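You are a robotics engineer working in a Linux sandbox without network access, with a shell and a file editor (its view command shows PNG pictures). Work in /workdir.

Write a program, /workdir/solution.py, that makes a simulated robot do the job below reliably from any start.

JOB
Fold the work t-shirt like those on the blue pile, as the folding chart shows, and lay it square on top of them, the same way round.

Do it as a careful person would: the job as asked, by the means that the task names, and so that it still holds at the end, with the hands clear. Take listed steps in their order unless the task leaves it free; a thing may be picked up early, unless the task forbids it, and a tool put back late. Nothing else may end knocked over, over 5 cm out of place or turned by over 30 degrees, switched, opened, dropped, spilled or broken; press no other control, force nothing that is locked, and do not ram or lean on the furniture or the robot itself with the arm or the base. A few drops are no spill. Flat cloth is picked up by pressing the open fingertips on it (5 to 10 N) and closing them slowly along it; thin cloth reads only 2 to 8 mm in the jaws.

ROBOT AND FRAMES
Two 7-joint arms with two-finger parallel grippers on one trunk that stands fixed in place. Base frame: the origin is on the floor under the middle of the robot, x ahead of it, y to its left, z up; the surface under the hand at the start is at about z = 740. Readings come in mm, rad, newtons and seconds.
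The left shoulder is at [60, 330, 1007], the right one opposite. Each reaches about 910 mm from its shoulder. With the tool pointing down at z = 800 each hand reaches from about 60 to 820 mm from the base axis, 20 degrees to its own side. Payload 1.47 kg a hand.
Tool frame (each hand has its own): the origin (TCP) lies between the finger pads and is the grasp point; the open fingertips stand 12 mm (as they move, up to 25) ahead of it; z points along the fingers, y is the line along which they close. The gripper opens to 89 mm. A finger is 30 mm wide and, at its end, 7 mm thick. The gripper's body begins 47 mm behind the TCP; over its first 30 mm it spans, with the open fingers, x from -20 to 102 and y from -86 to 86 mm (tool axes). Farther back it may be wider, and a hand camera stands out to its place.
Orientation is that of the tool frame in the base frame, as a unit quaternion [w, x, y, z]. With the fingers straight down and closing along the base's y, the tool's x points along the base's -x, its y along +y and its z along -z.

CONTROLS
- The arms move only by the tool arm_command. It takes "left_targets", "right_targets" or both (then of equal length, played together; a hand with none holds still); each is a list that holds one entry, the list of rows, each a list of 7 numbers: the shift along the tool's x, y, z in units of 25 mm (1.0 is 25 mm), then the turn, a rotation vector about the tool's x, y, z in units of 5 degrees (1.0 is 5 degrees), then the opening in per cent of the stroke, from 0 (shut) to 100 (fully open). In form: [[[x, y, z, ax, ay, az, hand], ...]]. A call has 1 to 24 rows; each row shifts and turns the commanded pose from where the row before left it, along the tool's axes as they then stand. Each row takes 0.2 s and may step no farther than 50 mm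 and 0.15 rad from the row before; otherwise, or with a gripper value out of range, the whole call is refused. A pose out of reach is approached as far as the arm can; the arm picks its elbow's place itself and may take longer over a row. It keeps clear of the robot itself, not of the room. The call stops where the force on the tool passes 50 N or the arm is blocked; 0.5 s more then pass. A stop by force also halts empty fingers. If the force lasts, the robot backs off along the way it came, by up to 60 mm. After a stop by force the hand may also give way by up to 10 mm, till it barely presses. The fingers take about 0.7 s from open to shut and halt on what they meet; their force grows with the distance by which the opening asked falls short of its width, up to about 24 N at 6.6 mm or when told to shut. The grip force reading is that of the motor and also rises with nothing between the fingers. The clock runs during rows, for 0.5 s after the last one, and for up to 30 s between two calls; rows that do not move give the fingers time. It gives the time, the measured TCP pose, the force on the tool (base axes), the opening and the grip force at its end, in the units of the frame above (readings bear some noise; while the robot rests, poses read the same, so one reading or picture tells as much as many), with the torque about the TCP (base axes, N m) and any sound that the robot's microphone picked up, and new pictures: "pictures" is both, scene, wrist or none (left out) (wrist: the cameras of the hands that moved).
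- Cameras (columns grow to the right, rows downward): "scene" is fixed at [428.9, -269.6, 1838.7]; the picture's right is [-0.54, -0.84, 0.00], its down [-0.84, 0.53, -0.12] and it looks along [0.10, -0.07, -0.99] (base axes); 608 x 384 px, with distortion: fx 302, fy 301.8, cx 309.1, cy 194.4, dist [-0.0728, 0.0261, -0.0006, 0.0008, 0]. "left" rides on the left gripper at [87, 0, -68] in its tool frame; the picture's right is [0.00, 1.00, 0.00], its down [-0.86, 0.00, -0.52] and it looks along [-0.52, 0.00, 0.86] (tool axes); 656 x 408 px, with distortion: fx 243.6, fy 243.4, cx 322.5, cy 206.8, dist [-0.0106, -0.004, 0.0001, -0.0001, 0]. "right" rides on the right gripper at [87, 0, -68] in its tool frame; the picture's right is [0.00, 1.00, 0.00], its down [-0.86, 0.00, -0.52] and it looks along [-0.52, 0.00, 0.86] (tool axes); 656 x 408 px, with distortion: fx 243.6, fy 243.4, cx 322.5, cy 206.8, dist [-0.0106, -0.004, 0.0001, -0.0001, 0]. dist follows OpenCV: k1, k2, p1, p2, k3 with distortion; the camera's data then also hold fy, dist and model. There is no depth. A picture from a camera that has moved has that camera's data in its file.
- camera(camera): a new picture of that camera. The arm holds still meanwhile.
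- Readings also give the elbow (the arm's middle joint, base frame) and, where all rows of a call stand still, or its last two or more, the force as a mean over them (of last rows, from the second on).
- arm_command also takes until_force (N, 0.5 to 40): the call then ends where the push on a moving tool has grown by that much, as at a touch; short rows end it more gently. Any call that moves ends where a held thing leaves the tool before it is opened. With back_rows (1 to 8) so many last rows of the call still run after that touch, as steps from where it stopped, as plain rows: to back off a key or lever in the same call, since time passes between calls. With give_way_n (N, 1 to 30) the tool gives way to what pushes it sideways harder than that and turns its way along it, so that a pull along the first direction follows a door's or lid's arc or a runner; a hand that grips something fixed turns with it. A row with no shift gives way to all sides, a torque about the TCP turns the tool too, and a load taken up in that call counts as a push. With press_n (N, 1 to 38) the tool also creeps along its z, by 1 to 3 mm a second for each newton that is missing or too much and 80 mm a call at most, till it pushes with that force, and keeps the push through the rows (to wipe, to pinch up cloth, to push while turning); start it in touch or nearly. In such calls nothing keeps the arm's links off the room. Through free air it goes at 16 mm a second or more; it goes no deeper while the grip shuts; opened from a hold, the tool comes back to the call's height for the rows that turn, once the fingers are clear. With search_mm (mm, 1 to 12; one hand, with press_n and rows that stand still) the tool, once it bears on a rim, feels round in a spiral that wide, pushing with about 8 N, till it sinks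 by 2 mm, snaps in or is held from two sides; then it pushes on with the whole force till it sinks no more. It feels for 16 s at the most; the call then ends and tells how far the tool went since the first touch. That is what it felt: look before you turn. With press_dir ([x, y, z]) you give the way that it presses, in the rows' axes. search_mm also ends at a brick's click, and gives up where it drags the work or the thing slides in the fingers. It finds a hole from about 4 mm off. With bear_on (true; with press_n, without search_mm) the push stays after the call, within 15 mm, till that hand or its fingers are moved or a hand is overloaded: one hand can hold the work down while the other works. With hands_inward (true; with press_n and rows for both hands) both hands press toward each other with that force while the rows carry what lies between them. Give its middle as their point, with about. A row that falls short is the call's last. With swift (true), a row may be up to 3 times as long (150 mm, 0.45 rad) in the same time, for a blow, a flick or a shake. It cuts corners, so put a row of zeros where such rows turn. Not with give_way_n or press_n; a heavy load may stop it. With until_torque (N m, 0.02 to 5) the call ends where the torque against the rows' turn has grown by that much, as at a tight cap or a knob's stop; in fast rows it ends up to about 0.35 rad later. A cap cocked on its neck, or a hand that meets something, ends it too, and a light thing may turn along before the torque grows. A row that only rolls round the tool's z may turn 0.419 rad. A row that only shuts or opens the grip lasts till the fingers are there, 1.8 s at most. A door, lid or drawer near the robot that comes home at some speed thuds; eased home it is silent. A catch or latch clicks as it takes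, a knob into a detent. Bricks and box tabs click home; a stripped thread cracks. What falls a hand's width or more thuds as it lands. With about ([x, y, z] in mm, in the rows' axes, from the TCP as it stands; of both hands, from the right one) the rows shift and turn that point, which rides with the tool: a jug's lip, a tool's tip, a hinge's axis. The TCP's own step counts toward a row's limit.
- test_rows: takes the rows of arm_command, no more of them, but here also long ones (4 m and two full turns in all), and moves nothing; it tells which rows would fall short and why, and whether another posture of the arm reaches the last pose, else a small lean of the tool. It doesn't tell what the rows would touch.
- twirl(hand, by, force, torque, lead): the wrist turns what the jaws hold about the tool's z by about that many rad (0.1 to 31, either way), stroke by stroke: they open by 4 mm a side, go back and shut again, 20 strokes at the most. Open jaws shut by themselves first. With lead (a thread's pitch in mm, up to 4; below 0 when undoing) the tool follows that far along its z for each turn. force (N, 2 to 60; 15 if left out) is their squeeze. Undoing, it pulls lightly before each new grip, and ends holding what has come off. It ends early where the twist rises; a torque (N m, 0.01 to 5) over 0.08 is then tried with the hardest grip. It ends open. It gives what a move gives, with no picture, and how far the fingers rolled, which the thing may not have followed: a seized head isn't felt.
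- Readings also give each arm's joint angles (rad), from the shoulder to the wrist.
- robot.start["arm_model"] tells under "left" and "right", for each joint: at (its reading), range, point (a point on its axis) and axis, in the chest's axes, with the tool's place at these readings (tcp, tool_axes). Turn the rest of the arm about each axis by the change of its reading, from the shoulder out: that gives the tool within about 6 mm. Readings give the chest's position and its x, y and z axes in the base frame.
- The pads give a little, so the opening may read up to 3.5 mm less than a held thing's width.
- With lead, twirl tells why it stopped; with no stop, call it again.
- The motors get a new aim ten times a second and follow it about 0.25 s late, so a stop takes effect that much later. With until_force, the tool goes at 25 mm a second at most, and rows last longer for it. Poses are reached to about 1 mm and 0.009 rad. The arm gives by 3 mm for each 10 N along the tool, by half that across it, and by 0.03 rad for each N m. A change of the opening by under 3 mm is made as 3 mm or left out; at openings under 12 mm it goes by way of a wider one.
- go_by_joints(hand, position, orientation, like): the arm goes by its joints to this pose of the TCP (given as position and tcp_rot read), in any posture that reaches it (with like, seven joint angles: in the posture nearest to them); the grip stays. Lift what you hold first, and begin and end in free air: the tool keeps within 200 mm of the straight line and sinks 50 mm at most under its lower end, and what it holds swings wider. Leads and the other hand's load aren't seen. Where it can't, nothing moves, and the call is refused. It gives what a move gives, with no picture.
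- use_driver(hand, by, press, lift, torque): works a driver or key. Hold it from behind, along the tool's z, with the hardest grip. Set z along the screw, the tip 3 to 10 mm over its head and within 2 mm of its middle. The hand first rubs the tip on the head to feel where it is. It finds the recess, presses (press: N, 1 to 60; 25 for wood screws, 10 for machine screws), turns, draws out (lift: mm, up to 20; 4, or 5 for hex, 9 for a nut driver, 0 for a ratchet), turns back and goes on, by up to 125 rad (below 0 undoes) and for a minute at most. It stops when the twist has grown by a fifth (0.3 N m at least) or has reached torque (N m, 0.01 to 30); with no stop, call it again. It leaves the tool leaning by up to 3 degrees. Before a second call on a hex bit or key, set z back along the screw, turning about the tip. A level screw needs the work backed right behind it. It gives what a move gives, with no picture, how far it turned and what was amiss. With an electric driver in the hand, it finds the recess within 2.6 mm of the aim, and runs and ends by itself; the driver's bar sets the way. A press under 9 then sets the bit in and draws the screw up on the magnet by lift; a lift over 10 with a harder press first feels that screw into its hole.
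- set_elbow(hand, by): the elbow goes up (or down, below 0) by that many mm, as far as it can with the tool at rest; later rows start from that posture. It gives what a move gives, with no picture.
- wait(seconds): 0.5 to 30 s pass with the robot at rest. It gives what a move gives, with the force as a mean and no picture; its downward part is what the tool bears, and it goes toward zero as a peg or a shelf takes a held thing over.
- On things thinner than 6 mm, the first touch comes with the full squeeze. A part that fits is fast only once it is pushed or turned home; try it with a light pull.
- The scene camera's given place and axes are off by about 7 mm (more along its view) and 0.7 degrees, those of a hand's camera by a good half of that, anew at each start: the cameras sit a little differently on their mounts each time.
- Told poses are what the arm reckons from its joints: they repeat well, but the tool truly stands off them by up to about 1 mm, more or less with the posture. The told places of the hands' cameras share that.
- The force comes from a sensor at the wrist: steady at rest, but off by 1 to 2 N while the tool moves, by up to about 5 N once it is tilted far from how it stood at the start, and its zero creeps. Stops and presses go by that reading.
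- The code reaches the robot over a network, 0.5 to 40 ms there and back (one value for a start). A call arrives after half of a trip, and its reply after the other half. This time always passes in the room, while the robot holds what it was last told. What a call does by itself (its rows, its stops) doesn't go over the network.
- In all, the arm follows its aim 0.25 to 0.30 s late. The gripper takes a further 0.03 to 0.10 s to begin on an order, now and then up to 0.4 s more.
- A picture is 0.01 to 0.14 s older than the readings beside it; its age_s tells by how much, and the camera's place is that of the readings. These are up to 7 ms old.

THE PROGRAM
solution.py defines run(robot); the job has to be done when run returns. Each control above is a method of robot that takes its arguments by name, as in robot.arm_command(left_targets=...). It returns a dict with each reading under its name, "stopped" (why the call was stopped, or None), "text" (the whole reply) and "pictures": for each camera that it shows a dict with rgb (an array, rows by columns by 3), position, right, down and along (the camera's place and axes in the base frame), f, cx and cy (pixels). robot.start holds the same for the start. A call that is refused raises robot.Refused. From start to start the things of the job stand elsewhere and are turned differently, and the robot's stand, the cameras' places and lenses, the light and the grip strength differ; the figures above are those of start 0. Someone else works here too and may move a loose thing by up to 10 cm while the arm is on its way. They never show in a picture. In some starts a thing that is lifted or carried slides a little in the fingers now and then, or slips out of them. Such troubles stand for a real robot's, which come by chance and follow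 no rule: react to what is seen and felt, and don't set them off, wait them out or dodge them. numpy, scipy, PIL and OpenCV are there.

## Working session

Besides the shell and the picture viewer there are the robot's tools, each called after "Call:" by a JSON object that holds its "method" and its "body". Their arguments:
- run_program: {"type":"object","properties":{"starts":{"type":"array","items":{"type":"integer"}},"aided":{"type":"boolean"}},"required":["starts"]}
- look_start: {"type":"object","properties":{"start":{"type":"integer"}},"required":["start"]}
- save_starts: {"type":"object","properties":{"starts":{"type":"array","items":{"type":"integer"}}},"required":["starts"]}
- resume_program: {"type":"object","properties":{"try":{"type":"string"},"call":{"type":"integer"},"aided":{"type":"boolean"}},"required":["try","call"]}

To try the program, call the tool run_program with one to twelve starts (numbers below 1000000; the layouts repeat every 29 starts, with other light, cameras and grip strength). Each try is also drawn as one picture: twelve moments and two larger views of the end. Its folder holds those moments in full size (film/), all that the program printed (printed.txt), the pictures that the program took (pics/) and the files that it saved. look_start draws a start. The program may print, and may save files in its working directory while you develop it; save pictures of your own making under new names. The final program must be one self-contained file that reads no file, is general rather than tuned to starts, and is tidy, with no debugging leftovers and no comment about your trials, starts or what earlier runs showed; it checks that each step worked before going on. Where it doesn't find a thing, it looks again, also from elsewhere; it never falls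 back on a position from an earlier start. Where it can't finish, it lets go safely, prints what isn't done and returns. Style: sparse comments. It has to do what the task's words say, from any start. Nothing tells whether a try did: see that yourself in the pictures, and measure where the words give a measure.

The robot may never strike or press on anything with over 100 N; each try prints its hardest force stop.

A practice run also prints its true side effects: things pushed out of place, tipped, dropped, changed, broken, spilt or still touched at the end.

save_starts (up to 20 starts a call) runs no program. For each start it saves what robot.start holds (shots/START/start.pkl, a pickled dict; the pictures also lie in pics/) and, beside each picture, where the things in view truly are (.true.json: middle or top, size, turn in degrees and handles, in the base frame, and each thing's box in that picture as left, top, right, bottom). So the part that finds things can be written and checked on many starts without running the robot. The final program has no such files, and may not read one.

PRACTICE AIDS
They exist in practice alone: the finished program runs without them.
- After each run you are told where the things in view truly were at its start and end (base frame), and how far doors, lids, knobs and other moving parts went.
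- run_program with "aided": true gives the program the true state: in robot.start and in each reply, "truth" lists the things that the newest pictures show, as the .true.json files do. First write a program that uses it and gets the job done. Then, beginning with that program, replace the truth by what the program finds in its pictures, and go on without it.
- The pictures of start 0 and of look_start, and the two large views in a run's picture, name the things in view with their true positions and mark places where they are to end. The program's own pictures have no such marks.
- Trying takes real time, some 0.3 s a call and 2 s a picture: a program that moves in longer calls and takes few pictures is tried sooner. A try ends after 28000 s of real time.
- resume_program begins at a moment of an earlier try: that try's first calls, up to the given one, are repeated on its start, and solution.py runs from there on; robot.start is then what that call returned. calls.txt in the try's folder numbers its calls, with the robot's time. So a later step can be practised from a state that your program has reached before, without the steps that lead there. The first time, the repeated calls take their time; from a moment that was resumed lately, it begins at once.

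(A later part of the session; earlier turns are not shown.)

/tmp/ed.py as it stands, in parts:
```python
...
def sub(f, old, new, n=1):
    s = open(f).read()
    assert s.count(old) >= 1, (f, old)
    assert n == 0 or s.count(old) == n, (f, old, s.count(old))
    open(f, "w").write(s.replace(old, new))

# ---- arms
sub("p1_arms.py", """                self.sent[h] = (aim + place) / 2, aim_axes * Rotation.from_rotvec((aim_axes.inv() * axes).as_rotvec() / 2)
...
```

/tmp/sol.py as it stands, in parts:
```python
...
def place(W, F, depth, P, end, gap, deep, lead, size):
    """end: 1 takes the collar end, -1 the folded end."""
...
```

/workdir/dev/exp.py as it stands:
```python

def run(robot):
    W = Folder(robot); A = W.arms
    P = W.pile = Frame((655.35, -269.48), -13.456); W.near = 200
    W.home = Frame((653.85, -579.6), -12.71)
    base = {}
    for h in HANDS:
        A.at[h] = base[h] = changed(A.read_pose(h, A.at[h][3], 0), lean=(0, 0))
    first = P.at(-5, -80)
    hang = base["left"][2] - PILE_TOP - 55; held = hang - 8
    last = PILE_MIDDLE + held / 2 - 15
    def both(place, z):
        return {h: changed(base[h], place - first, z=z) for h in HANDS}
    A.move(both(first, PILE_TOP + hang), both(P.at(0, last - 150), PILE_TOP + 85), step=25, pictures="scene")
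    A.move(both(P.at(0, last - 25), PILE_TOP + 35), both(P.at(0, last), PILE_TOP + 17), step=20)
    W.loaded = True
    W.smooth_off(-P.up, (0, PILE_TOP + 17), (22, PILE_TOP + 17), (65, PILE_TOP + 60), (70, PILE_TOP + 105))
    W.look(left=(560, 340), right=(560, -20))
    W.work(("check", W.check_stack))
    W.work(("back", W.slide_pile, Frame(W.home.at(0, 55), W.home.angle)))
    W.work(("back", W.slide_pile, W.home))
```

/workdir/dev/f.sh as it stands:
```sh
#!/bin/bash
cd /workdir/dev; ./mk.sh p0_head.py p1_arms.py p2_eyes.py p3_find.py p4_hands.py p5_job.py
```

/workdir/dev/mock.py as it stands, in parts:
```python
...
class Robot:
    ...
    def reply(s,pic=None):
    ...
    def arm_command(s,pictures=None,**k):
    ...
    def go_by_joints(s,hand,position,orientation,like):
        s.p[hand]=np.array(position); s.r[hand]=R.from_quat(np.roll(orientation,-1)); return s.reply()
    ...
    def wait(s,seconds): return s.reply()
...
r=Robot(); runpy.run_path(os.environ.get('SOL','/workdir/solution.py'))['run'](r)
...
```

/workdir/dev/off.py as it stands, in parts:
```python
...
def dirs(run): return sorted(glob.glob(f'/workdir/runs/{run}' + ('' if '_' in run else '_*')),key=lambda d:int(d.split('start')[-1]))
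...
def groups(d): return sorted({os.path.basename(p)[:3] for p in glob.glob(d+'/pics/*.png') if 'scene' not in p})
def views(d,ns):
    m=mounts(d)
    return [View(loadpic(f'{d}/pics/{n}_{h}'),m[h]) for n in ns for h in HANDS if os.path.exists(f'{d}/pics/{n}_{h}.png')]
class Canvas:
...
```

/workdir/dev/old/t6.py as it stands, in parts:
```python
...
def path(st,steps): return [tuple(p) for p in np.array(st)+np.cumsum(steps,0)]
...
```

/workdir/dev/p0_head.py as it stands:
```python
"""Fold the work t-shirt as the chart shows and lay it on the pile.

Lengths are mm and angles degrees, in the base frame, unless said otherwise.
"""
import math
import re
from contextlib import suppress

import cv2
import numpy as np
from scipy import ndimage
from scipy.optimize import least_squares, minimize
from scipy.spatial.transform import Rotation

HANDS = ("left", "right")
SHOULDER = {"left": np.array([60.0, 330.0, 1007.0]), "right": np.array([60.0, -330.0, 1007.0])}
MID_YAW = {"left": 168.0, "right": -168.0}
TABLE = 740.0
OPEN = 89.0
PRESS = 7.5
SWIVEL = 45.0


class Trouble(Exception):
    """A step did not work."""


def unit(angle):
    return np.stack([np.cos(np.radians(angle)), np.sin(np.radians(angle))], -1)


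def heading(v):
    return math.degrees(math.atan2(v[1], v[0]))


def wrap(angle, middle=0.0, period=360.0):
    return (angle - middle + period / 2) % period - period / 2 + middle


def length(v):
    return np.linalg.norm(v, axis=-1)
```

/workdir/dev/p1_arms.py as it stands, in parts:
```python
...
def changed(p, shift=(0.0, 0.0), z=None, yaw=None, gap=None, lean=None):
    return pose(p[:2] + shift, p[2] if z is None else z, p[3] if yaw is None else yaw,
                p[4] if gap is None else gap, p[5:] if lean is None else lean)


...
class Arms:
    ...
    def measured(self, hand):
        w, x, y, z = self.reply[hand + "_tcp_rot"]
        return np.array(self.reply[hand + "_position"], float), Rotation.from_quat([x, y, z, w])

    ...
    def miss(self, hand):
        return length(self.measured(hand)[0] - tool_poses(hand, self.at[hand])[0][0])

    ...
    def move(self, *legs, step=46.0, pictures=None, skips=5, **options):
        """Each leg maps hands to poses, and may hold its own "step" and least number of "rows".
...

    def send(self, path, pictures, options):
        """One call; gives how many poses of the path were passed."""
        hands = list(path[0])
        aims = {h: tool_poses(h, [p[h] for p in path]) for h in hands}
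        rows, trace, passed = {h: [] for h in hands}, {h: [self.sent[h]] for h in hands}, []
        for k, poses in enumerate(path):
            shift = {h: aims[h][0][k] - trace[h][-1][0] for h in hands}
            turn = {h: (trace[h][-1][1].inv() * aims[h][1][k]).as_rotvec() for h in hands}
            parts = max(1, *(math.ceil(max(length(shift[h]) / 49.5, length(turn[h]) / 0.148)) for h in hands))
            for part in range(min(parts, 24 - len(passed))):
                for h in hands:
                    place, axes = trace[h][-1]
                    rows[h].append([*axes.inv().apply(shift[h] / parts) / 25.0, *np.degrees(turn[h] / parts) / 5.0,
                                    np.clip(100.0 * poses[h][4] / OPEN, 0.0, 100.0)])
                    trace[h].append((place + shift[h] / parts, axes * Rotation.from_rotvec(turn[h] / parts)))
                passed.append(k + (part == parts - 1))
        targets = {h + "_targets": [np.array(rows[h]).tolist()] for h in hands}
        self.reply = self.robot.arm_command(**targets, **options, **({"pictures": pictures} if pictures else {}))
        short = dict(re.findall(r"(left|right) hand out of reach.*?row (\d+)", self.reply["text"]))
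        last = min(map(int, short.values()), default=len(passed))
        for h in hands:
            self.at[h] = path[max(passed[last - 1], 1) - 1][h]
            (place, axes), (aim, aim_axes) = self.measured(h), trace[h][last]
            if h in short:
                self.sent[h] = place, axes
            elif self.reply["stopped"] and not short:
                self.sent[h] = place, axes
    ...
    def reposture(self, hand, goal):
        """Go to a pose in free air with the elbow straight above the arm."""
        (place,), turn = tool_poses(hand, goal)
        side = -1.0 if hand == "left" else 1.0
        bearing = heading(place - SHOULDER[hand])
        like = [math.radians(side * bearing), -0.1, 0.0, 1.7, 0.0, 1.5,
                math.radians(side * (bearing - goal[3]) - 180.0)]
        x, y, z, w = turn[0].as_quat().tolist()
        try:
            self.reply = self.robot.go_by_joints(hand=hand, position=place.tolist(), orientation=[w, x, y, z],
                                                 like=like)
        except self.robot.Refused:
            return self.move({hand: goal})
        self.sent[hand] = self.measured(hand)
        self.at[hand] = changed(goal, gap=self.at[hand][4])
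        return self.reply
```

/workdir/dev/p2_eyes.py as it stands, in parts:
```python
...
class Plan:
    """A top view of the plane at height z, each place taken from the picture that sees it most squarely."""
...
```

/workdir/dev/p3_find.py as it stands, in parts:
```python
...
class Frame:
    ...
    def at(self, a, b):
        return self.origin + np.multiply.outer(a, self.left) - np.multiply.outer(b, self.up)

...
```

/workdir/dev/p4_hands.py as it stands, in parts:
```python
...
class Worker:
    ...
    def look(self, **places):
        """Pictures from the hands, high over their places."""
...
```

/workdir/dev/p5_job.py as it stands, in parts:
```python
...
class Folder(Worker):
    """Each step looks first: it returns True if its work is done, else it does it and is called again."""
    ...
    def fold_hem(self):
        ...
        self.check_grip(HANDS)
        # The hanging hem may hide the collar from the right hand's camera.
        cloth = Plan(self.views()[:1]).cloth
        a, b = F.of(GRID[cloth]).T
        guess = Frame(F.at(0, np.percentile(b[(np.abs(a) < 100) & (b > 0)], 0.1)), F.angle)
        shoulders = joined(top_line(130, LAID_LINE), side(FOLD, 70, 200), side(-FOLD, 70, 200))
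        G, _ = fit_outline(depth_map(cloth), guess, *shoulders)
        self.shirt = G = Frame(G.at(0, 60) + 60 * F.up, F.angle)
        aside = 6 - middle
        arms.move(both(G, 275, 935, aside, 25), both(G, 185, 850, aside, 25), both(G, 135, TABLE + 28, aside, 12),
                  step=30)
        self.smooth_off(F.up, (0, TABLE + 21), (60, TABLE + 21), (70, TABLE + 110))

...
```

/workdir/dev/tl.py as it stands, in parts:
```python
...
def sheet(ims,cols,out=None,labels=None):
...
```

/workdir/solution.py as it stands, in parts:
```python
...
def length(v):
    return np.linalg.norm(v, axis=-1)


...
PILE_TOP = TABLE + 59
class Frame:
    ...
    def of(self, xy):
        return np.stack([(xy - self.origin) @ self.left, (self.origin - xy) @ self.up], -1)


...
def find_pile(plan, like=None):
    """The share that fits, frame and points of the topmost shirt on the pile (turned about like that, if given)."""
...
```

```bash
cd /workdir/dev; tail -12 ../runs/074_start1249/calls.txt | cut -c1-260; grep -l "broke the call" ../runs/*/printed.txt ../runs/*/calls.txt ../runs/*/log.txt 2>/dev/null; python3 fu.py 074
```

```text
87 262.6 s arm_command
88 266.7 s arm_command
89 267.9 s go_by_joints
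90 271.5 s go_by_joints
91 274.0 s arm_command
92 275.5 s arm_command
93 278.6 s arm_command
94 282.7 s arm_command
95 300.4 s arm_command
96 302.9 s go_by_joints
97 304.7 s arm_command
98 305.6 s go_by_joints
../runs/074_start1249/printed.txt
074_start1249 099 119 pile 12.7 packet turn -0.9 neck [-7. -4.] foot [ -1. 358.] 0.65
074_start1250 119 138 pile 6.5 packet turn -3.7 neck [-17.   2.] foot [  6. 363.] 0.63
074_start1251 107 125 pile -0.3 packet turn -1.5 neck [-13.  -2.] foot [ -4. 360.] 0.83
074_start1252 104 123 pile 5.7 packet turn -0.9 neck [-0. -0.] foot [  6. 362.] 0.67
074_start1253 107 126 pile -6.2 packet turn 1.7 neck [ 12. -10.] foot [  2. 352.] 0.62
074_start1254 108 126 pile 6.6 packet turn 0.7 neck [9. 7.] foot [  4. 369.] 0.77
074_start1255 113 131 pile -3.8 packet turn -0.3 neck [3. 3.] foot [  5. 365.] 0.72
074_start1256 107 126 pile -4.7 packet turn -0.7 neck [-4. -2.] foot [ -0. 360.] 0.73
074_start1257 107 125 pile -0.8 packet turn -3.3 neck [-8.  1.] foot [ 13. 362.] 0.7
074_start1258 110 128 pile -4.4 packet turn 1.2 neck [ 5. -1.] foot [ -2. 361.] 0.59
074_start1259 108 127 pile 4.6 packet turn 1.0 neck [ 4. -1.] foot [ -2. 361.] 0.68
074_start1260 108 126 pile -1.6 packet turn 1.6 neck [7. 3.] foot [ -3. 365.] 0.62
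```

View /workdir/runs/074_start1249/film.png

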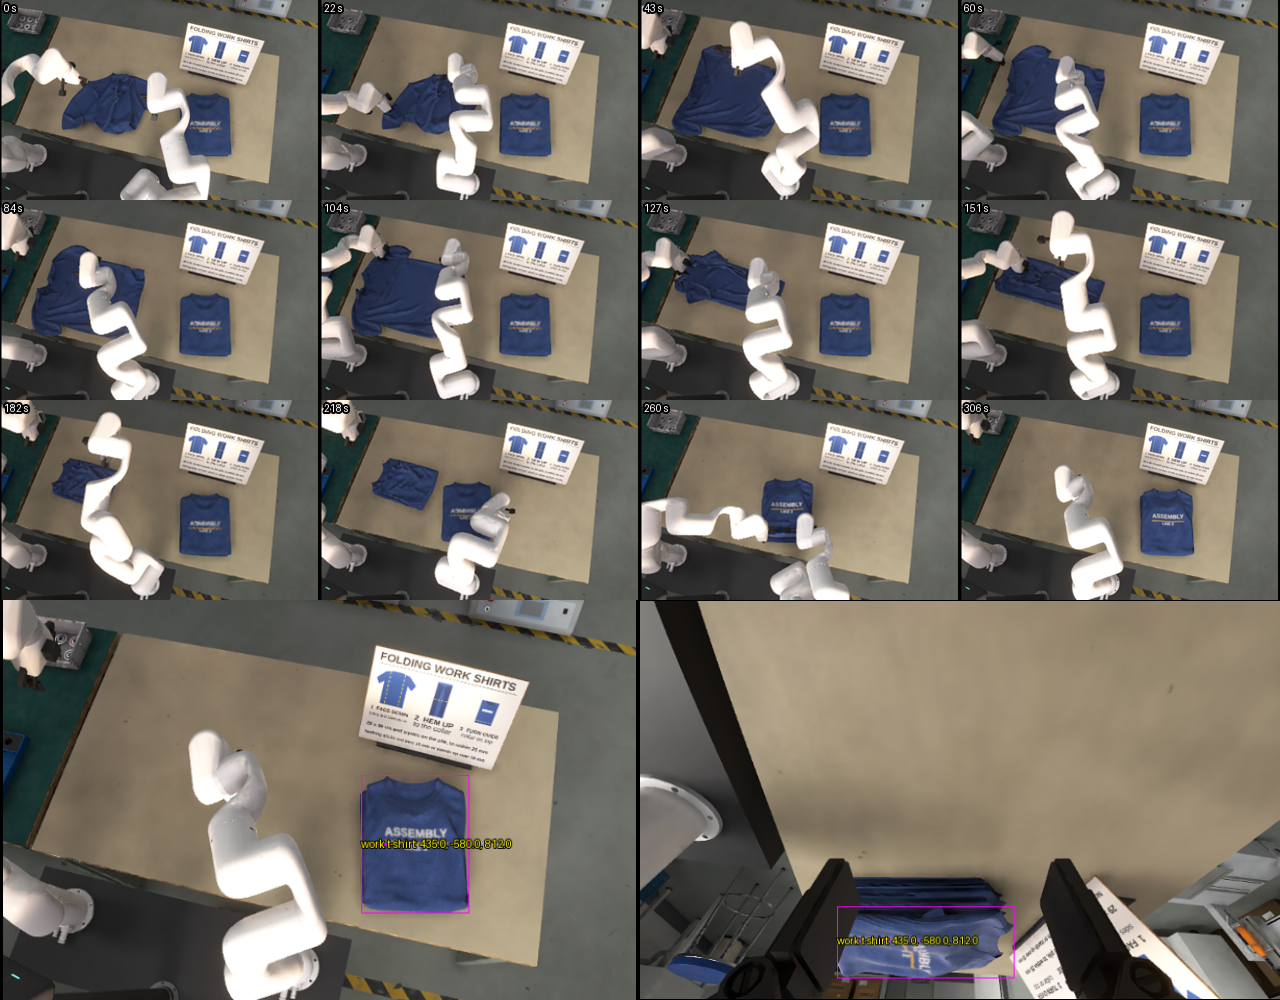

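View /workdir/v/a.png

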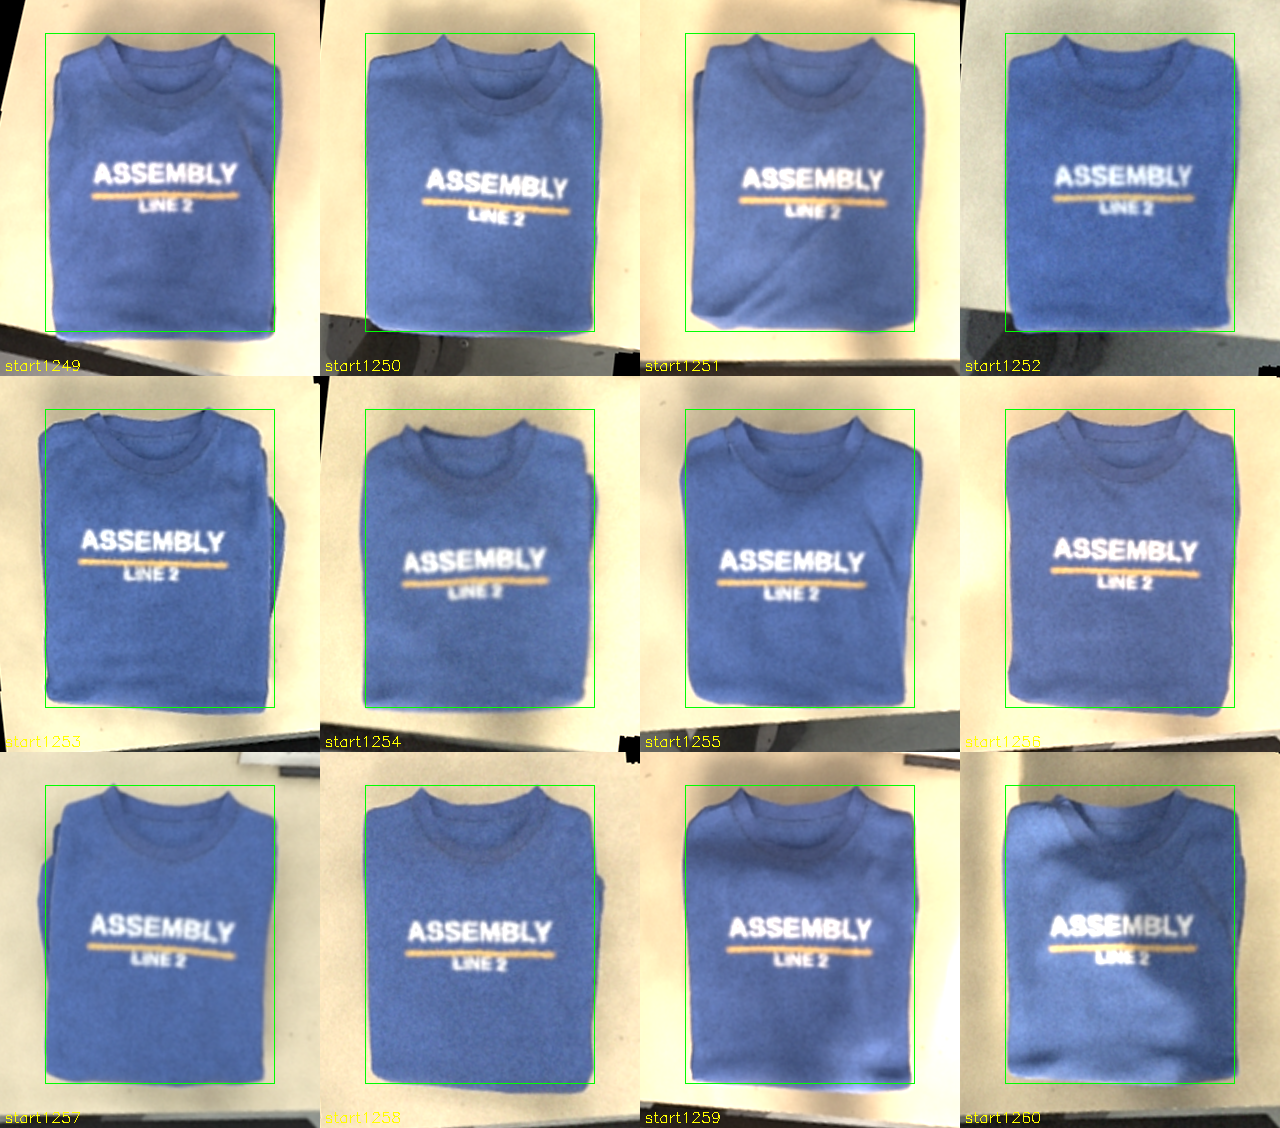

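```bash
cd /workdir/dev; tail -2 ../runs/074_start1251/calls.txt; head -2 ../runs/074_start1249/calls.txt; cat hm2.py | head -40; cat > pre.py <<'E'
from off import *
ims=[];labs=[]
for d in dirs(sys.argv[1]):
    G=groups(d); solo=[not os.path.exists(f'{d}/pics/{g}_left.png') for g in G]
    k=max(i for i,s in enumerate(solo) if not s and any(solo[i:]) and any(solo[:i]) and views(d,[G[i]])[0].place[2]>1200)
    before=max(i for i in range(k) if solo[i])
    g=G[before+1]
    ims.append(Canvas(Plan(views(d,[g]),752),(340,740),(-30,430),1.4).im); labs.append(os.path.basename(d)[9:]+'/'+g)
sheet(ims,4,'/workdir/v/b.png',labs)
E
python3 pre.py 074
```

```text
101 313.5 s arm_command
102 316.2 s arm_command
1 1.9 s arm_command
2 4.6 s go_by_joints
from off import *
# hm2.py RUN: height map of the packet on the pile from the program's own pictures (needs no log)
ims=[];labs=[]
for d in [x for r in sys.argv[1:] for x in dirs(r)]:
    G=groups(d); solo=[not os.path.exists(f'{d}/pics/{g}_left.png') for g in G]
    if not any(solo): continue
    k=max(i for i,s in enumerate(solo) if not s and any(solo[i:]) and any(solo[:i]) and views(d,[G[i]])[0].place[2]>1200)
    before=max(i for i in range(k) if solo[i]); after=min(i for i in range(k,len(G)) if solo[i])
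    s,P,_=find_pile(Plan(views(d,[G[before]]),PILE_TOP-20),0)
    V=[views(d,[G[k]])[-1],views(d,[G[after]])[-1]]
    top=None
    if os.path.exists(d+'/log.txt'):
        top=[float(l.split()[-1])-799 for l in open(d+'/log.txt') if l.startswith('on pile')][0]
    res=1.25
    a,b=np.meshgrid(np.arange(200,-200,-res),np.arange(-50,420,res))
    xy=P.origin+a[...,None]*P.left-b[...,None]*P.up
    zs=np.arange(795,850,1.0); sc=[]
    gr=[np.log(v.rgb.sum(2)+20).astype(np.float32) for v in V]
    gr=[cv2.GaussianBlur(g,(0,0),0.8)-cv2.GaussianBlur(g,(0,0),4) for g in gr]
    for z in zs:
        w=[cv2.remap(g,v.project(xy,z).astype(np.float32),None,cv2.INTER_LINEAR) for g,v in zip(gr,V)]
        w=[x/np.sqrt(cv2.GaussianBlur(x*x,(0,0),3)+1e-5) for x in w]
        sc.append(cv2.GaussianBlur(w[0]*w[1],(0,0),9))
    sc=np.array(sc); H=zs[sc.argmax(0)]-799; q=sc.max(0)
    H=cv2.medianBlur(H.astype(np.float32),5)
    inside=(abs(a)<115)&(b>35)&(b<340)
    good=inside&(q>0.2)
    pc=np.percentile(H[good],[5,25,50,90,98])
    print(os.path.basename(d),'base %d'%length(V[0].place-V[1].place),'good %.2f'%(good.sum()/inside.sum()),'q %.2f'%np.median(q[inside]),pc,'true top',top)
    im=cv2.applyColorMap(np.clip((H-10)*255/35,0,255).astype(np.uint8),cv2.COLORMAP_TURBO); im[q<0.2]=0
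    px=lambda a,b:(int((200-a)/res),int((b+50)/res))
    cv2.rectangle(im,px(143,-8),px(-143,364),(255,255,255),1)
    ims.append(im);labs.append(os.path.basename(d)[4:]+' top %s'%top)
sheet(ims,4,'/workdir/v/a.png',labs)
```

View /workdir/v/b.png

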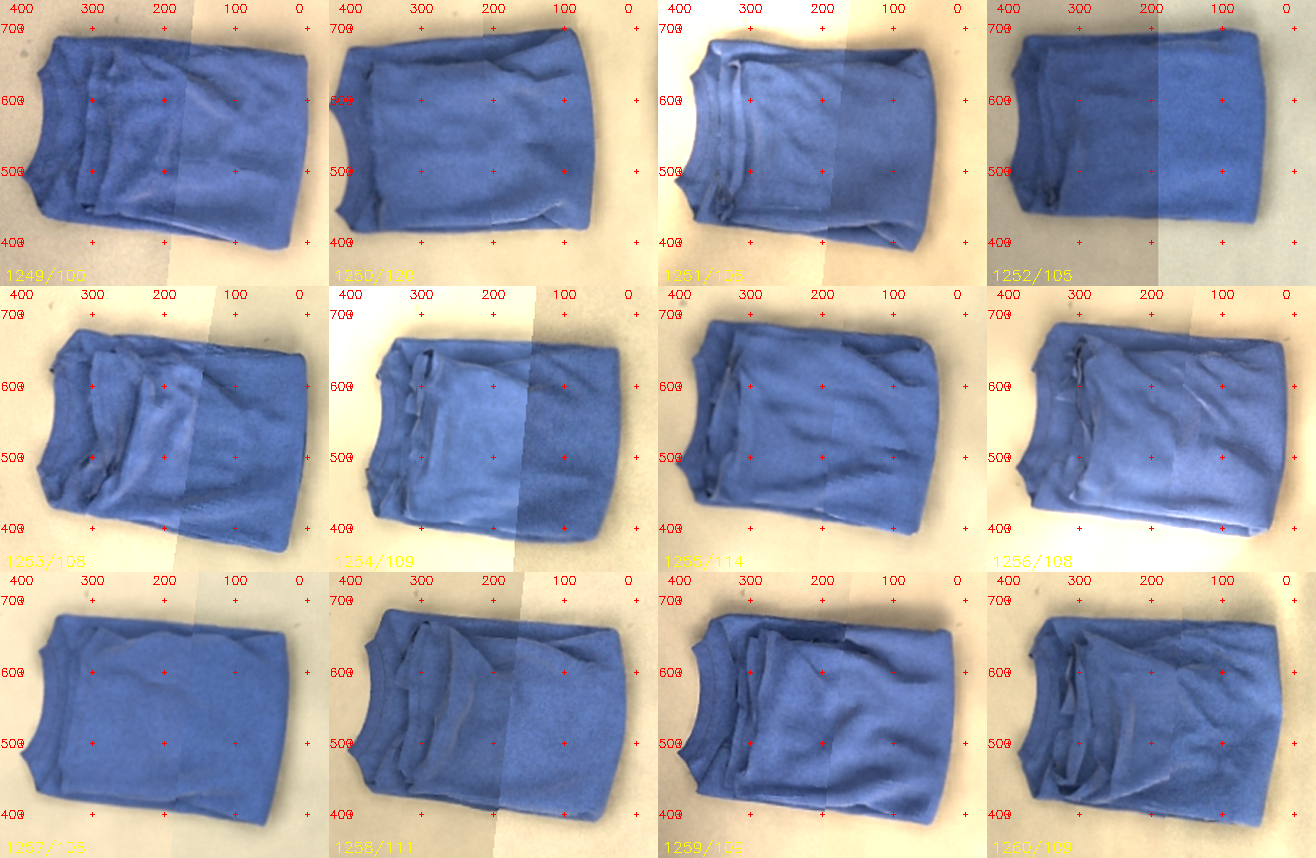

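```bash
cd /workdir/dev; for d in ../runs/074_* ../runs/067_*; do echo $d $(stat -c %y $d/solution.py | cut -c12-19) $(stat -c %y $(ls $d/pics/* | head -1) | cut -c12-19) $(stat -c %y $d/film.png | cut -c12-19); done; nproc; cat > bulge.py <<'E'
from off import *
for d in [x for r in sys.argv[1:] for x in dirs(r)]:
  try:
    G=groups(d); solo=[not os.path.exists(f'{d}/pics/{g}_left.png') for g in G]
    k=max(i for i,s in enumerate(solo) if not s and any(solo[i:]) and any(solo[:i]) and views(d,[G[i]])[0].place[2]>1200)
    before=max(i for i in range(k) if solo[i]); after=min(i for i in range(k,len(G)) if solo[i])
    s,P,_=find_pile(Plan(views(d,[G[before]]),PILE_TOP-20),0)
    s2,Q,pts=find_pile(Plan(views(d,[G[after]]),PILE_TOP+7),0)
    ab=P.of(pts); bs=np.arange(50,340,10)
    L=np.array([ab[abs(ab[:,1]-b)<5,0].max() for b in bs]); R=-np.array([ab[abs(ab[:,1]-b)<5,0].min() for b in bs])
    print(os.path.basename(d),'over pile L %4.0f R %4.0f | over own side L %4.0f R %4.0f | width %4.0f  ends %4.0f %4.0f'%(L.max()-143,R.max()-143,L.max()-np.median(L),R.max()-np.median(R),L.max()+R.max(),ab[:,1].min()+8,ab[:,1].max()-364))
  except Exception as e: print(d,e)
E
python3 bulge.py 060 067 074; python3 hm2.py 074
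```

```text
../runs/074_start1249 07:02:08 00:00:00 00:00:00
../runs/074_start1250 07:02:06 00:00:00 00:00:00
../runs/074_start1251 07:02:06 00:00:00 00:00:00
../runs/074_start1252 07:02:49 00:00:00 00:00:00
../runs/074_start1253 07:02:52 00:00:00 00:00:00
../runs/074_start1254 07:02:52 00:00:00 00:00:00
../runs/074_start1255 07:02:07 00:00:00 00:00:00
../runs/074_start1256 07:02:49 00:00:00 00:00:00
../runs/074_start1257 07:02:44 00:00:00 00:00:00
../runs/074_start1258 07:02:07 00:00:00 00:00:00
../runs/074_start1259 07:02:06 00:00:00 00:00:00
../runs/074_start1260 07:02:50 00:00:00 00:00:00
../runs/067_start1237 05:28:41 00:00:00 00:00:00
../runs/067_start1238 05:28:14 00:00:00 00:00:00
../runs/067_start1239 05:28:14 00:00:00 00:00:00
../runs/067_start1240 05:28:41 00:00:00 00:00:00
../runs/067_start1241 05:28:15 00:00:00 00:00:00
../runs/067_start1242 05:28:15 00:00:00 00:00:00
../runs/067_start1243 05:28:15 00:00:00 00:00:00
../runs/067_start1244 05:28:39 00:00:00 00:00:00
../runs/067_start1245 05:28:39 00:00:00 00:00:00
../runs/067_start1246 05:28:15 00:00:00 00:00:00
../runs/067_start1247 05:28:41 00:00:00 00:00:00
../runs/067_start1248 05:28:41 00:00:00 00:00:00
2
060_start1225 over pile L    3 R    7 | over own side L    3 R   10 | width  296  ends    0    5
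060_start1226 over pile L   16 R   -4 | over own side L    4 R    2 | width  298  ends    3   11
060_start1227 over pile L    5 R    7 | over own side L    2 R    6 | width  299  ends    2    7
060_start1228 over pile L   12 R    4 | over own side L    8 R    8 | width  302  ends    9    9
060_start1229 over pile L    7 R   18 | over own side L    4 R   12 | width  311  ends   -4   -1
060_start1230 over pile L    8 R    5 | over own side L    5 R    8 | width  299  ends   -1   11
060_start1231 over pile L   10 R   10 | over own side L    2 R    9 | width  306  ends   12    7
060_start1232 over pile L    2 R   21 | over own side L   10 R   15 | width  309  ends    1   -2
060_start1233 over pile L    9 R    9 | over own side L    7 R   12 | width  304  ends   -0    8
060_start1234 over pile L    0 R   15 | over own side L    3 R    6 | width  301  ends   -0    6
060_start1235 over pile L   15 R   14 | over own side L    4 R   12 | width  315  ends   -3    6
060_start1236 over pile L   10 R   -6 | over own side L   10 R    5 | width  290  ends   10    2
067_start1237 over pile L    4 R   16 | over own side L    9 R   12 | width  306  ends   11   10
067_start1238 over pile L   12 R    3 | over own side L    3 R    9 | width  302  ends    2    6
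067_start1239 over pile L   20 R    6 | over own side L   11 R   11 | width  312  ends    1    8
067_start1240 over pile L    2 R   15 | over own side L    3 R   13 | width  303  ends    1    8
067_start1241 over pile L    7 R    3 | over own side L    4 R    8 | width  295  ends    0    9
/workdir/runs/067_start1242 max() iterable argument is empty
067_start1243 over pile L   14 R   -2 | over own side L    5 R   10 | width  298  ends    8   12
/workdir/runs/067_start1244 max() iterable argument is empty
067_start1245 over pile L    8 R   22 | over own side L    5 R   18 | width  315  ends    5   15
067_start1246 over pile L   13 R   -2 | over own side L    3 R    4 | width  297  ends    8    2
067_start1247 over pile L   -7 R   12 | over own side L    2 R    8 | width  291  ends    2   16
067_start1248 over pile L    1 R   12 | over own side L    3 R    7 | width  299  ends   -1   13
074_start1249 over pile L   -2 R   10 | over own side L    2 R   10 | width  294  ends    2   17
074_start1250 over pile L    1 R   10 | over own side L    1 R    4 | width  297  ends    1   11
074_start1251 over pile L   -6 R   13 | over own side L    4 R    6 | width  293  ends    0    2
074_start1252 over pile L    2 R    8 | over own side L    1 R    8 | width  296  ends    1    7
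074_start1253 over pile L   11 R   14 | over own side L    6 R   16 | width  311  ends   -4   11
074_start1254 over pile L    9 R    4 | over own side L    5 R    9 | width  299  ends   11    8
074_start1255 over pile L    8 R   11 | over own side L    8 R   14 | width  305  ends    8    2
074_start1256 over pile L    1 R    7 | over own side L    6 R    6 | width  294  ends   -0   12
074_start1257 over pile L   12 R    4 | over own side L   10 R   13 | width  301  ends   -2    5
074_start1258 over pile L    5 R   12 | over own side L    6 R    9 | width  304  ends    0   14
074_start1259 over pile L    5 R    5 | over own side L    7 R    6 | width  296  ends   -1   13
074_start1260 over pile L    5 R   14 | over own side L    5 R    9 | width  305  ends    4    5
074_start1249 base 232 good 0.99 q 0.58 [ 8. 20. 27. 37. 39.] true top None
074_start1250 base 211 good 0.93 q 0.60 [ 4. 20. 26. 33. 37.] true top None
074_start1251 base 221 good 0.99 q 0.60 [11. 20. 26. 32. 35.] true top None
074_start1252 base 218 good 0.92 q 0.41 [ 8. 18. 24. 33. 49.] true top None
074_start1253 base 216 good 1.00 q 0.59 [14. 20. 25. 34. 37.] true top None
074_start1254 base 216 good 0.93 q 0.42 [ 6. 19. 24. 37. 43.] true top None
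074_start1255 base 212 good 1.00 q 0.61 [ 9. 18. 23. 33. 36.] true top None
074_start1256 base 218 good 0.98 q 0.58 [ 8. 22. 25. 31. 34.] true top None
074_start1257 base 216 good 0.98 q 0.52 [12. 20. 24. 36. 42.] true top None
074_start1258 base 219 good 0.92 q 0.38 [ 8. 22. 28. 36. 47.] true top None
074_start1259 base 223 good 0.99 q 0.61 [ 8. 18. 25. 36. 38.] true top None
074_start1260 base 218 good 0.96 q 0.55 [ 4. 14. 19. 30. 31.] true top None
```

View /workdir/v/a.png

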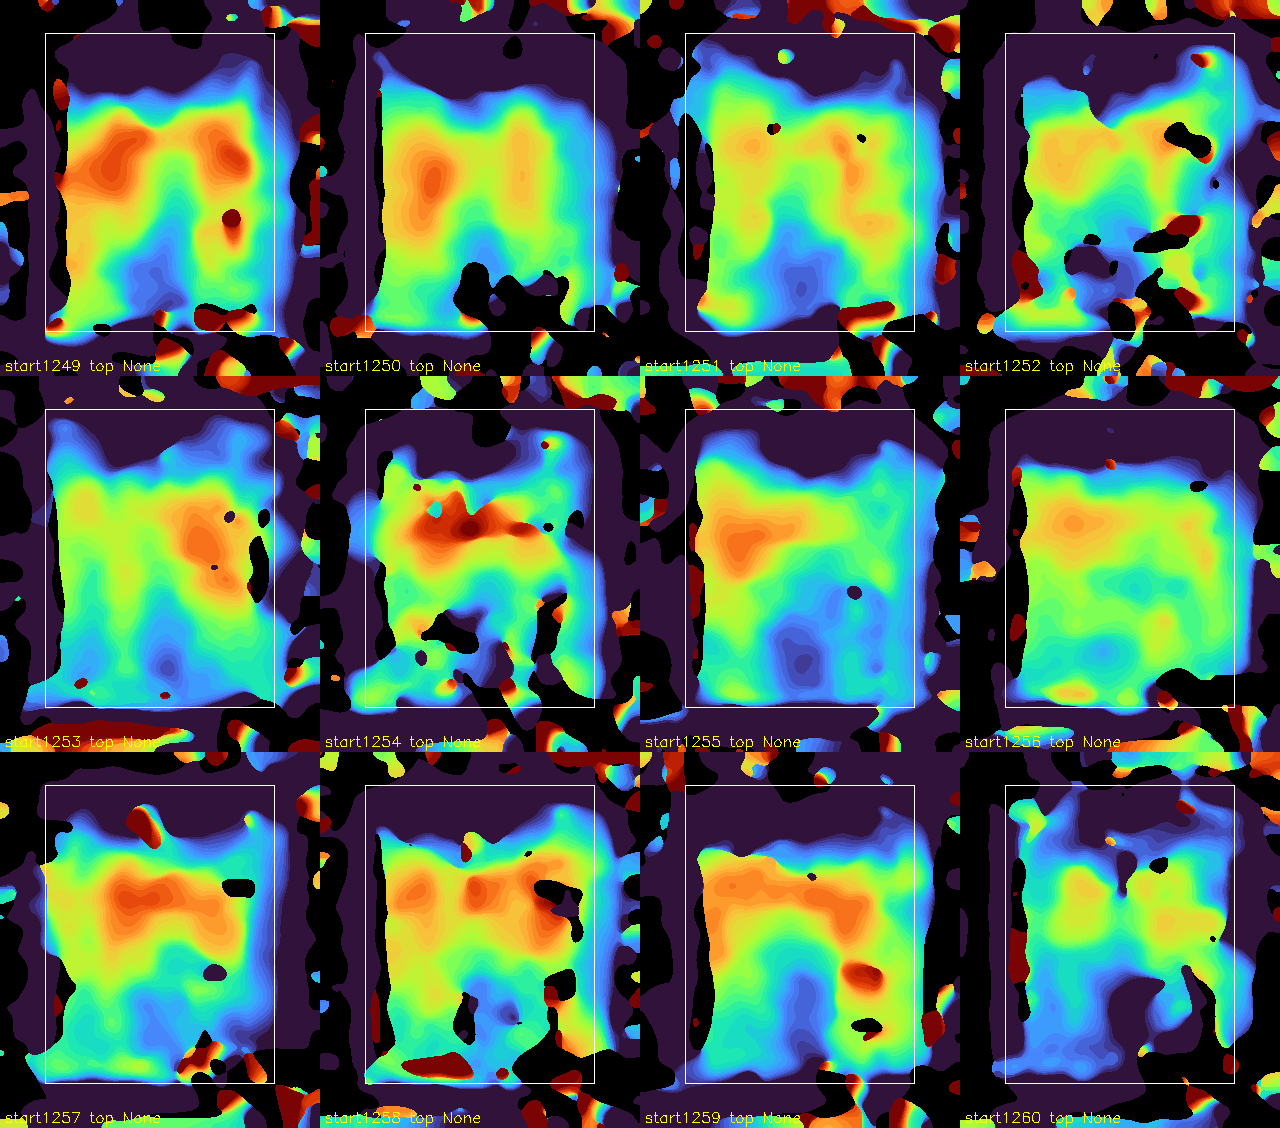

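```bash
cd /workdir/dev; cp p1_arms.py old/p1_arms_074.py; cp p5_job.py old/p5_job_074.py; python3 - <<'E'
exec(open("/tmp/ed.py").read().split("# ---- arms")[0])
sub('p5_job.py',"aside = 6 - middle","aside = 3 - middle")
f='p1_arms.py'
sub(f,'''    def send(self, path, pictures, options):
''','''    def call(self, control, hands, **arguments):
        """Tells whether a call went through. One that is broken off may have moved the hands: they are read anew."""
        try:
            self.reply = control(**arguments)
            return True
        except Exception:
            self.reply = self.robot.wait(seconds=0.5)
            self.sent |= {h: self.measured(h) for h in hands}
            return False

    def send(self, path, pictures, options):
''')
sub(f,'''        self.reply = self.robot.arm_command(**targets, **options, **({"pictures": pictures} if pictures else {}))
''','''        wanted = {"pictures": pictures} if pictures else {}
        if not self.call(self.robot.arm_command, hands, **targets, **options, **wanted):
            nearest = int(sum(length(aims[h][0] - self.sent[h][0]) for h in hands).argmin())
            self.at |= path[nearest]
            return nearest
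''')
sub(f,'''        try:
            self.reply = self.robot.go_by_joints(hand=hand, position=place.tolist(), orientation=[w, x, y, z],
                                                 like=like)
        except self.robot.Refused:
            return self.move({hand: goal})
''','''        if not self.call(self.robot.go_by_joints, [hand], hand=hand, position=place.tolist(),
                         orientation=[w, x, y, z], like=like):
            return self.move({hand: goal})
''')
E
./f.sh; awk 'length>120' ../solution.py; cat mock.py; grep -n "def wait\|robot.wait" -r old/*.py p*.py exp.py | head -5
```

```text
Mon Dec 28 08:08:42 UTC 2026
"""mock.py RUN [first group]: dry run of ../solution.py with perfect arms and the pictures of a recorded run."""
import sys,os,glob,runpy,pickle,json
import numpy as np
from scipy.spatial.transform import Rotation as R
from tl import loadpic
d=glob.glob(f'/workdir/runs/{sys.argv[1]}*')[0]; n=int(d.split('start')[-1])
gs=sorted({os.path.basename(p)[:3] for p in glob.glob(d+'/pics/*_left.png') if os.path.exists(p.replace('_left','_right'))})
if len(sys.argv)>2: gs=eval(sys.argv[2])
class Robot:
    class Refused(Exception): pass
    def __init__(s):
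        s.start=pickle.load(open(f'/workdir/shots/{n if os.path.exists(f"/workdir/shots/{n}") else n%29}/start.pkl','rb')); s.k=0; s.t=0
        s.p={h:np.array(s.start[h+'_position']) for h in('left','right')}
        s.r={h:R.from_quat(np.roll(s.start[h+'_tcp_rot'],-1)) for h in s.p}; s.g={h:89 for h in s.p}
        s.start=s.reply('wrist')
    def reply(s,pic=None):
        o={'stopped':None,'text':'time_s','time_s':s.t,'pictures':{}}
        for h in s.p:
            tip=s.p[h]+24*s.r[h].apply([0,0,1])
            o.update({h+'_position':s.p[h].tolist(),h+'_tcp_rot':np.roll(s.r[h].as_quat(),1).tolist(),h+'_width':max(s.g[h],6),h+'_grip_force':0,
              h+'_wrist_force':[0,0,7.0*(tip[2]<748)],h+'_ft_torque':[0,0,0],h+'_joint angles':[0]*7,h+'_elbow':[0,0,0]})
        if pic:
            g=gs[min(s.k,len(gs)-1)]; s.k+=1
            base=glob.glob('/workdir/runs/'+g.split('/')[0]+'*')[0]+'/pics/'+g.split('/')[1] if '/' in g else f'{d}/pics/{g}'
            o['pictures']={h:loadpic(base+'_'+h) for h in s.p if os.path.exists(base+'_'+h+'.png')}
        return o
    def arm_command(s,pictures=None,**k):
        for h in s.p:
            for row in k.get(h+'_targets',[[]])[0]:
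                assert np.linalg.norm(row[:3])<=2.0*(3 if k.get('swift') else 1) and np.linalg.norm(np.radians(np.array(row[3:6])*5))<=0.15*(3 if k.get('swift') else 1),row
                s.p[h]=s.p[h]+s.r[h].apply(np.array(row[:3])*25); s.r[h]=s.r[h]*R.from_rotvec(np.array(row[3:6])*5,degrees=True); s.g[h]=row[6]*.89
            assert len(k.get(h+'_targets',[[]])[0])<=24
        json.dumps(k)
        s.t+=0.5+0.2*max(len(k.get(h+'_targets',[[]])[0]) for h in s.p)
        return s.reply(pictures)
    def go_by_joints(s,hand,position,orientation,like):
        s.p[hand]=np.array(position); s.r[hand]=R.from_quat(np.roll(orientation,-1)); return s.reply()
    def test_rows(s,**k): return {"text":"ok"}
    def wait(s,seconds): return s.reply()
os.makedirs('/tmp/mock',exist_ok=True); os.chdir('/tmp/mock')
if os.path.exists('log.txt'): os.remove('log.txt')
r=Robot(); runpy.run_path(os.environ.get('SOL','/workdir/solution.py'))['run'](r)
print('mock time %.0f'%r.t)
if os.path.exists('log.txt'): os.system("sed 's/np.float64//g;s/np.int64//g;s/array//g' log.txt | grep -v -E 'miss=|watch' | cut -c1-170 | tail -%s"%os.environ.get('N',12))
p1_arms.py:144:            self.reply = self.robot.wait(seconds=0.5)
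```

```bash
cd /workdir/dev; cat > h6.py <<'E'

class Breaking:
    def __init__(s, robot, every): s.r, s.n, s.every = robot, 0, every
    def __getattr__(s, k): return getattr(s.r, k)
    def arm_command(s, **k):
        s.n += 1
        rows = max(len(v[0]) for n, v in k.items() if n.endswith("_targets"))
        if s.n % s.every == 0 and rows > 8:
            s.r.arm_command(**{n: [v[0][:rows // 2]] if n.endswith("_targets") else v for n, v in k.items() if n != "pictures"})
            print("broken", s.n, rows)
            raise RuntimeError("broken off")
        return s.r.arm_command(**k)

def run(robot):
    W = Folder(Breaking(robot, 2))
    W.arms.move({h: changed(W.arms.at[h], z=1150) for h in HANDS})
    for xy in ((480, -560), (560, -150)):
        views = W.look(right=xy)
        print(len(views), W.arms.miss("right"), W.arms.at["right"].round(), W.arms.reply["stopped"])
E
N=80 ./m.sh "['000','005','006','009','020','028','034','046','055','056','064','070','076','080','084','086','087','096','097','101','112','113','116','123','125']" | tail -3; cp ../solution.py old/solution_076.py; ./mk.sh p0_head.py p1_arms.py p2_eyes.py p3_find.py p4_hands.py p5_job.py h6.py
```

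```text
Trying again: the pile is not to be seen.
Stopped: the pile is not to be seen. Not done: slide the pile back to its place.
mock time 226
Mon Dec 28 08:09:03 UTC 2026
```

Call:
{"method": "run_program", "body": {"starts": [1249], "aided": true}}

```text
start 1249: the program ran to its end; ended at 15 s after 8 calls; force stops 0; side effects: none; picture: runs/075_start1249/film.png
truly, at the start (base frame, mm): work t-shirt middle [445.0, -21.0, 751.0], its own corners (two of the hem, then the upper outer ends) [[590.0, 29.0, 766.0], [326.0, 62.0, 790.0], [625.0, -278.0, 741.0], [259.0, 246.0, 741.0]], the middle of its top edge [597.0, 103.0, 742.0], 47% lying open; folded work t-shirt middle [449.0, -570.0, 789.0], turned -79.0 degrees; folded work t-shirt middle [463.0, -566.0, 769.0], turned -78.0 degrees; folded work t-shirt middle [457.0, -559.0, 749.0], turned -81.0 degrees
truly, at the end (base frame, mm): work t-shirt middle [445.0, -21.0, 751.0], its own corners (two of the hem, then the upper outer ends) [[590.0, 29.0, 766.0], [326.0, 62.0, 790.0], [625.0, -278.0, 741.0], [259.0, 246.0, 741.0]], the middle of its top edge [597.0, 103.0, 742.0], 47% lying open
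broken 2 16
1 0.7820192863500736 [ 480. -560. 1190.  -90.   89.    0.   14.] None
broken 4 13
1 0.7793300067350905 [ 560. -150. 1190.  -90.   89.    0.   14.] None
```

```bash
cd /workdir/dev; ./f.sh; cmp ../solution.py old/solution_076.py && echo clean build restored
```

```text
clean build restored
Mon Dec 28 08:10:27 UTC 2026
```

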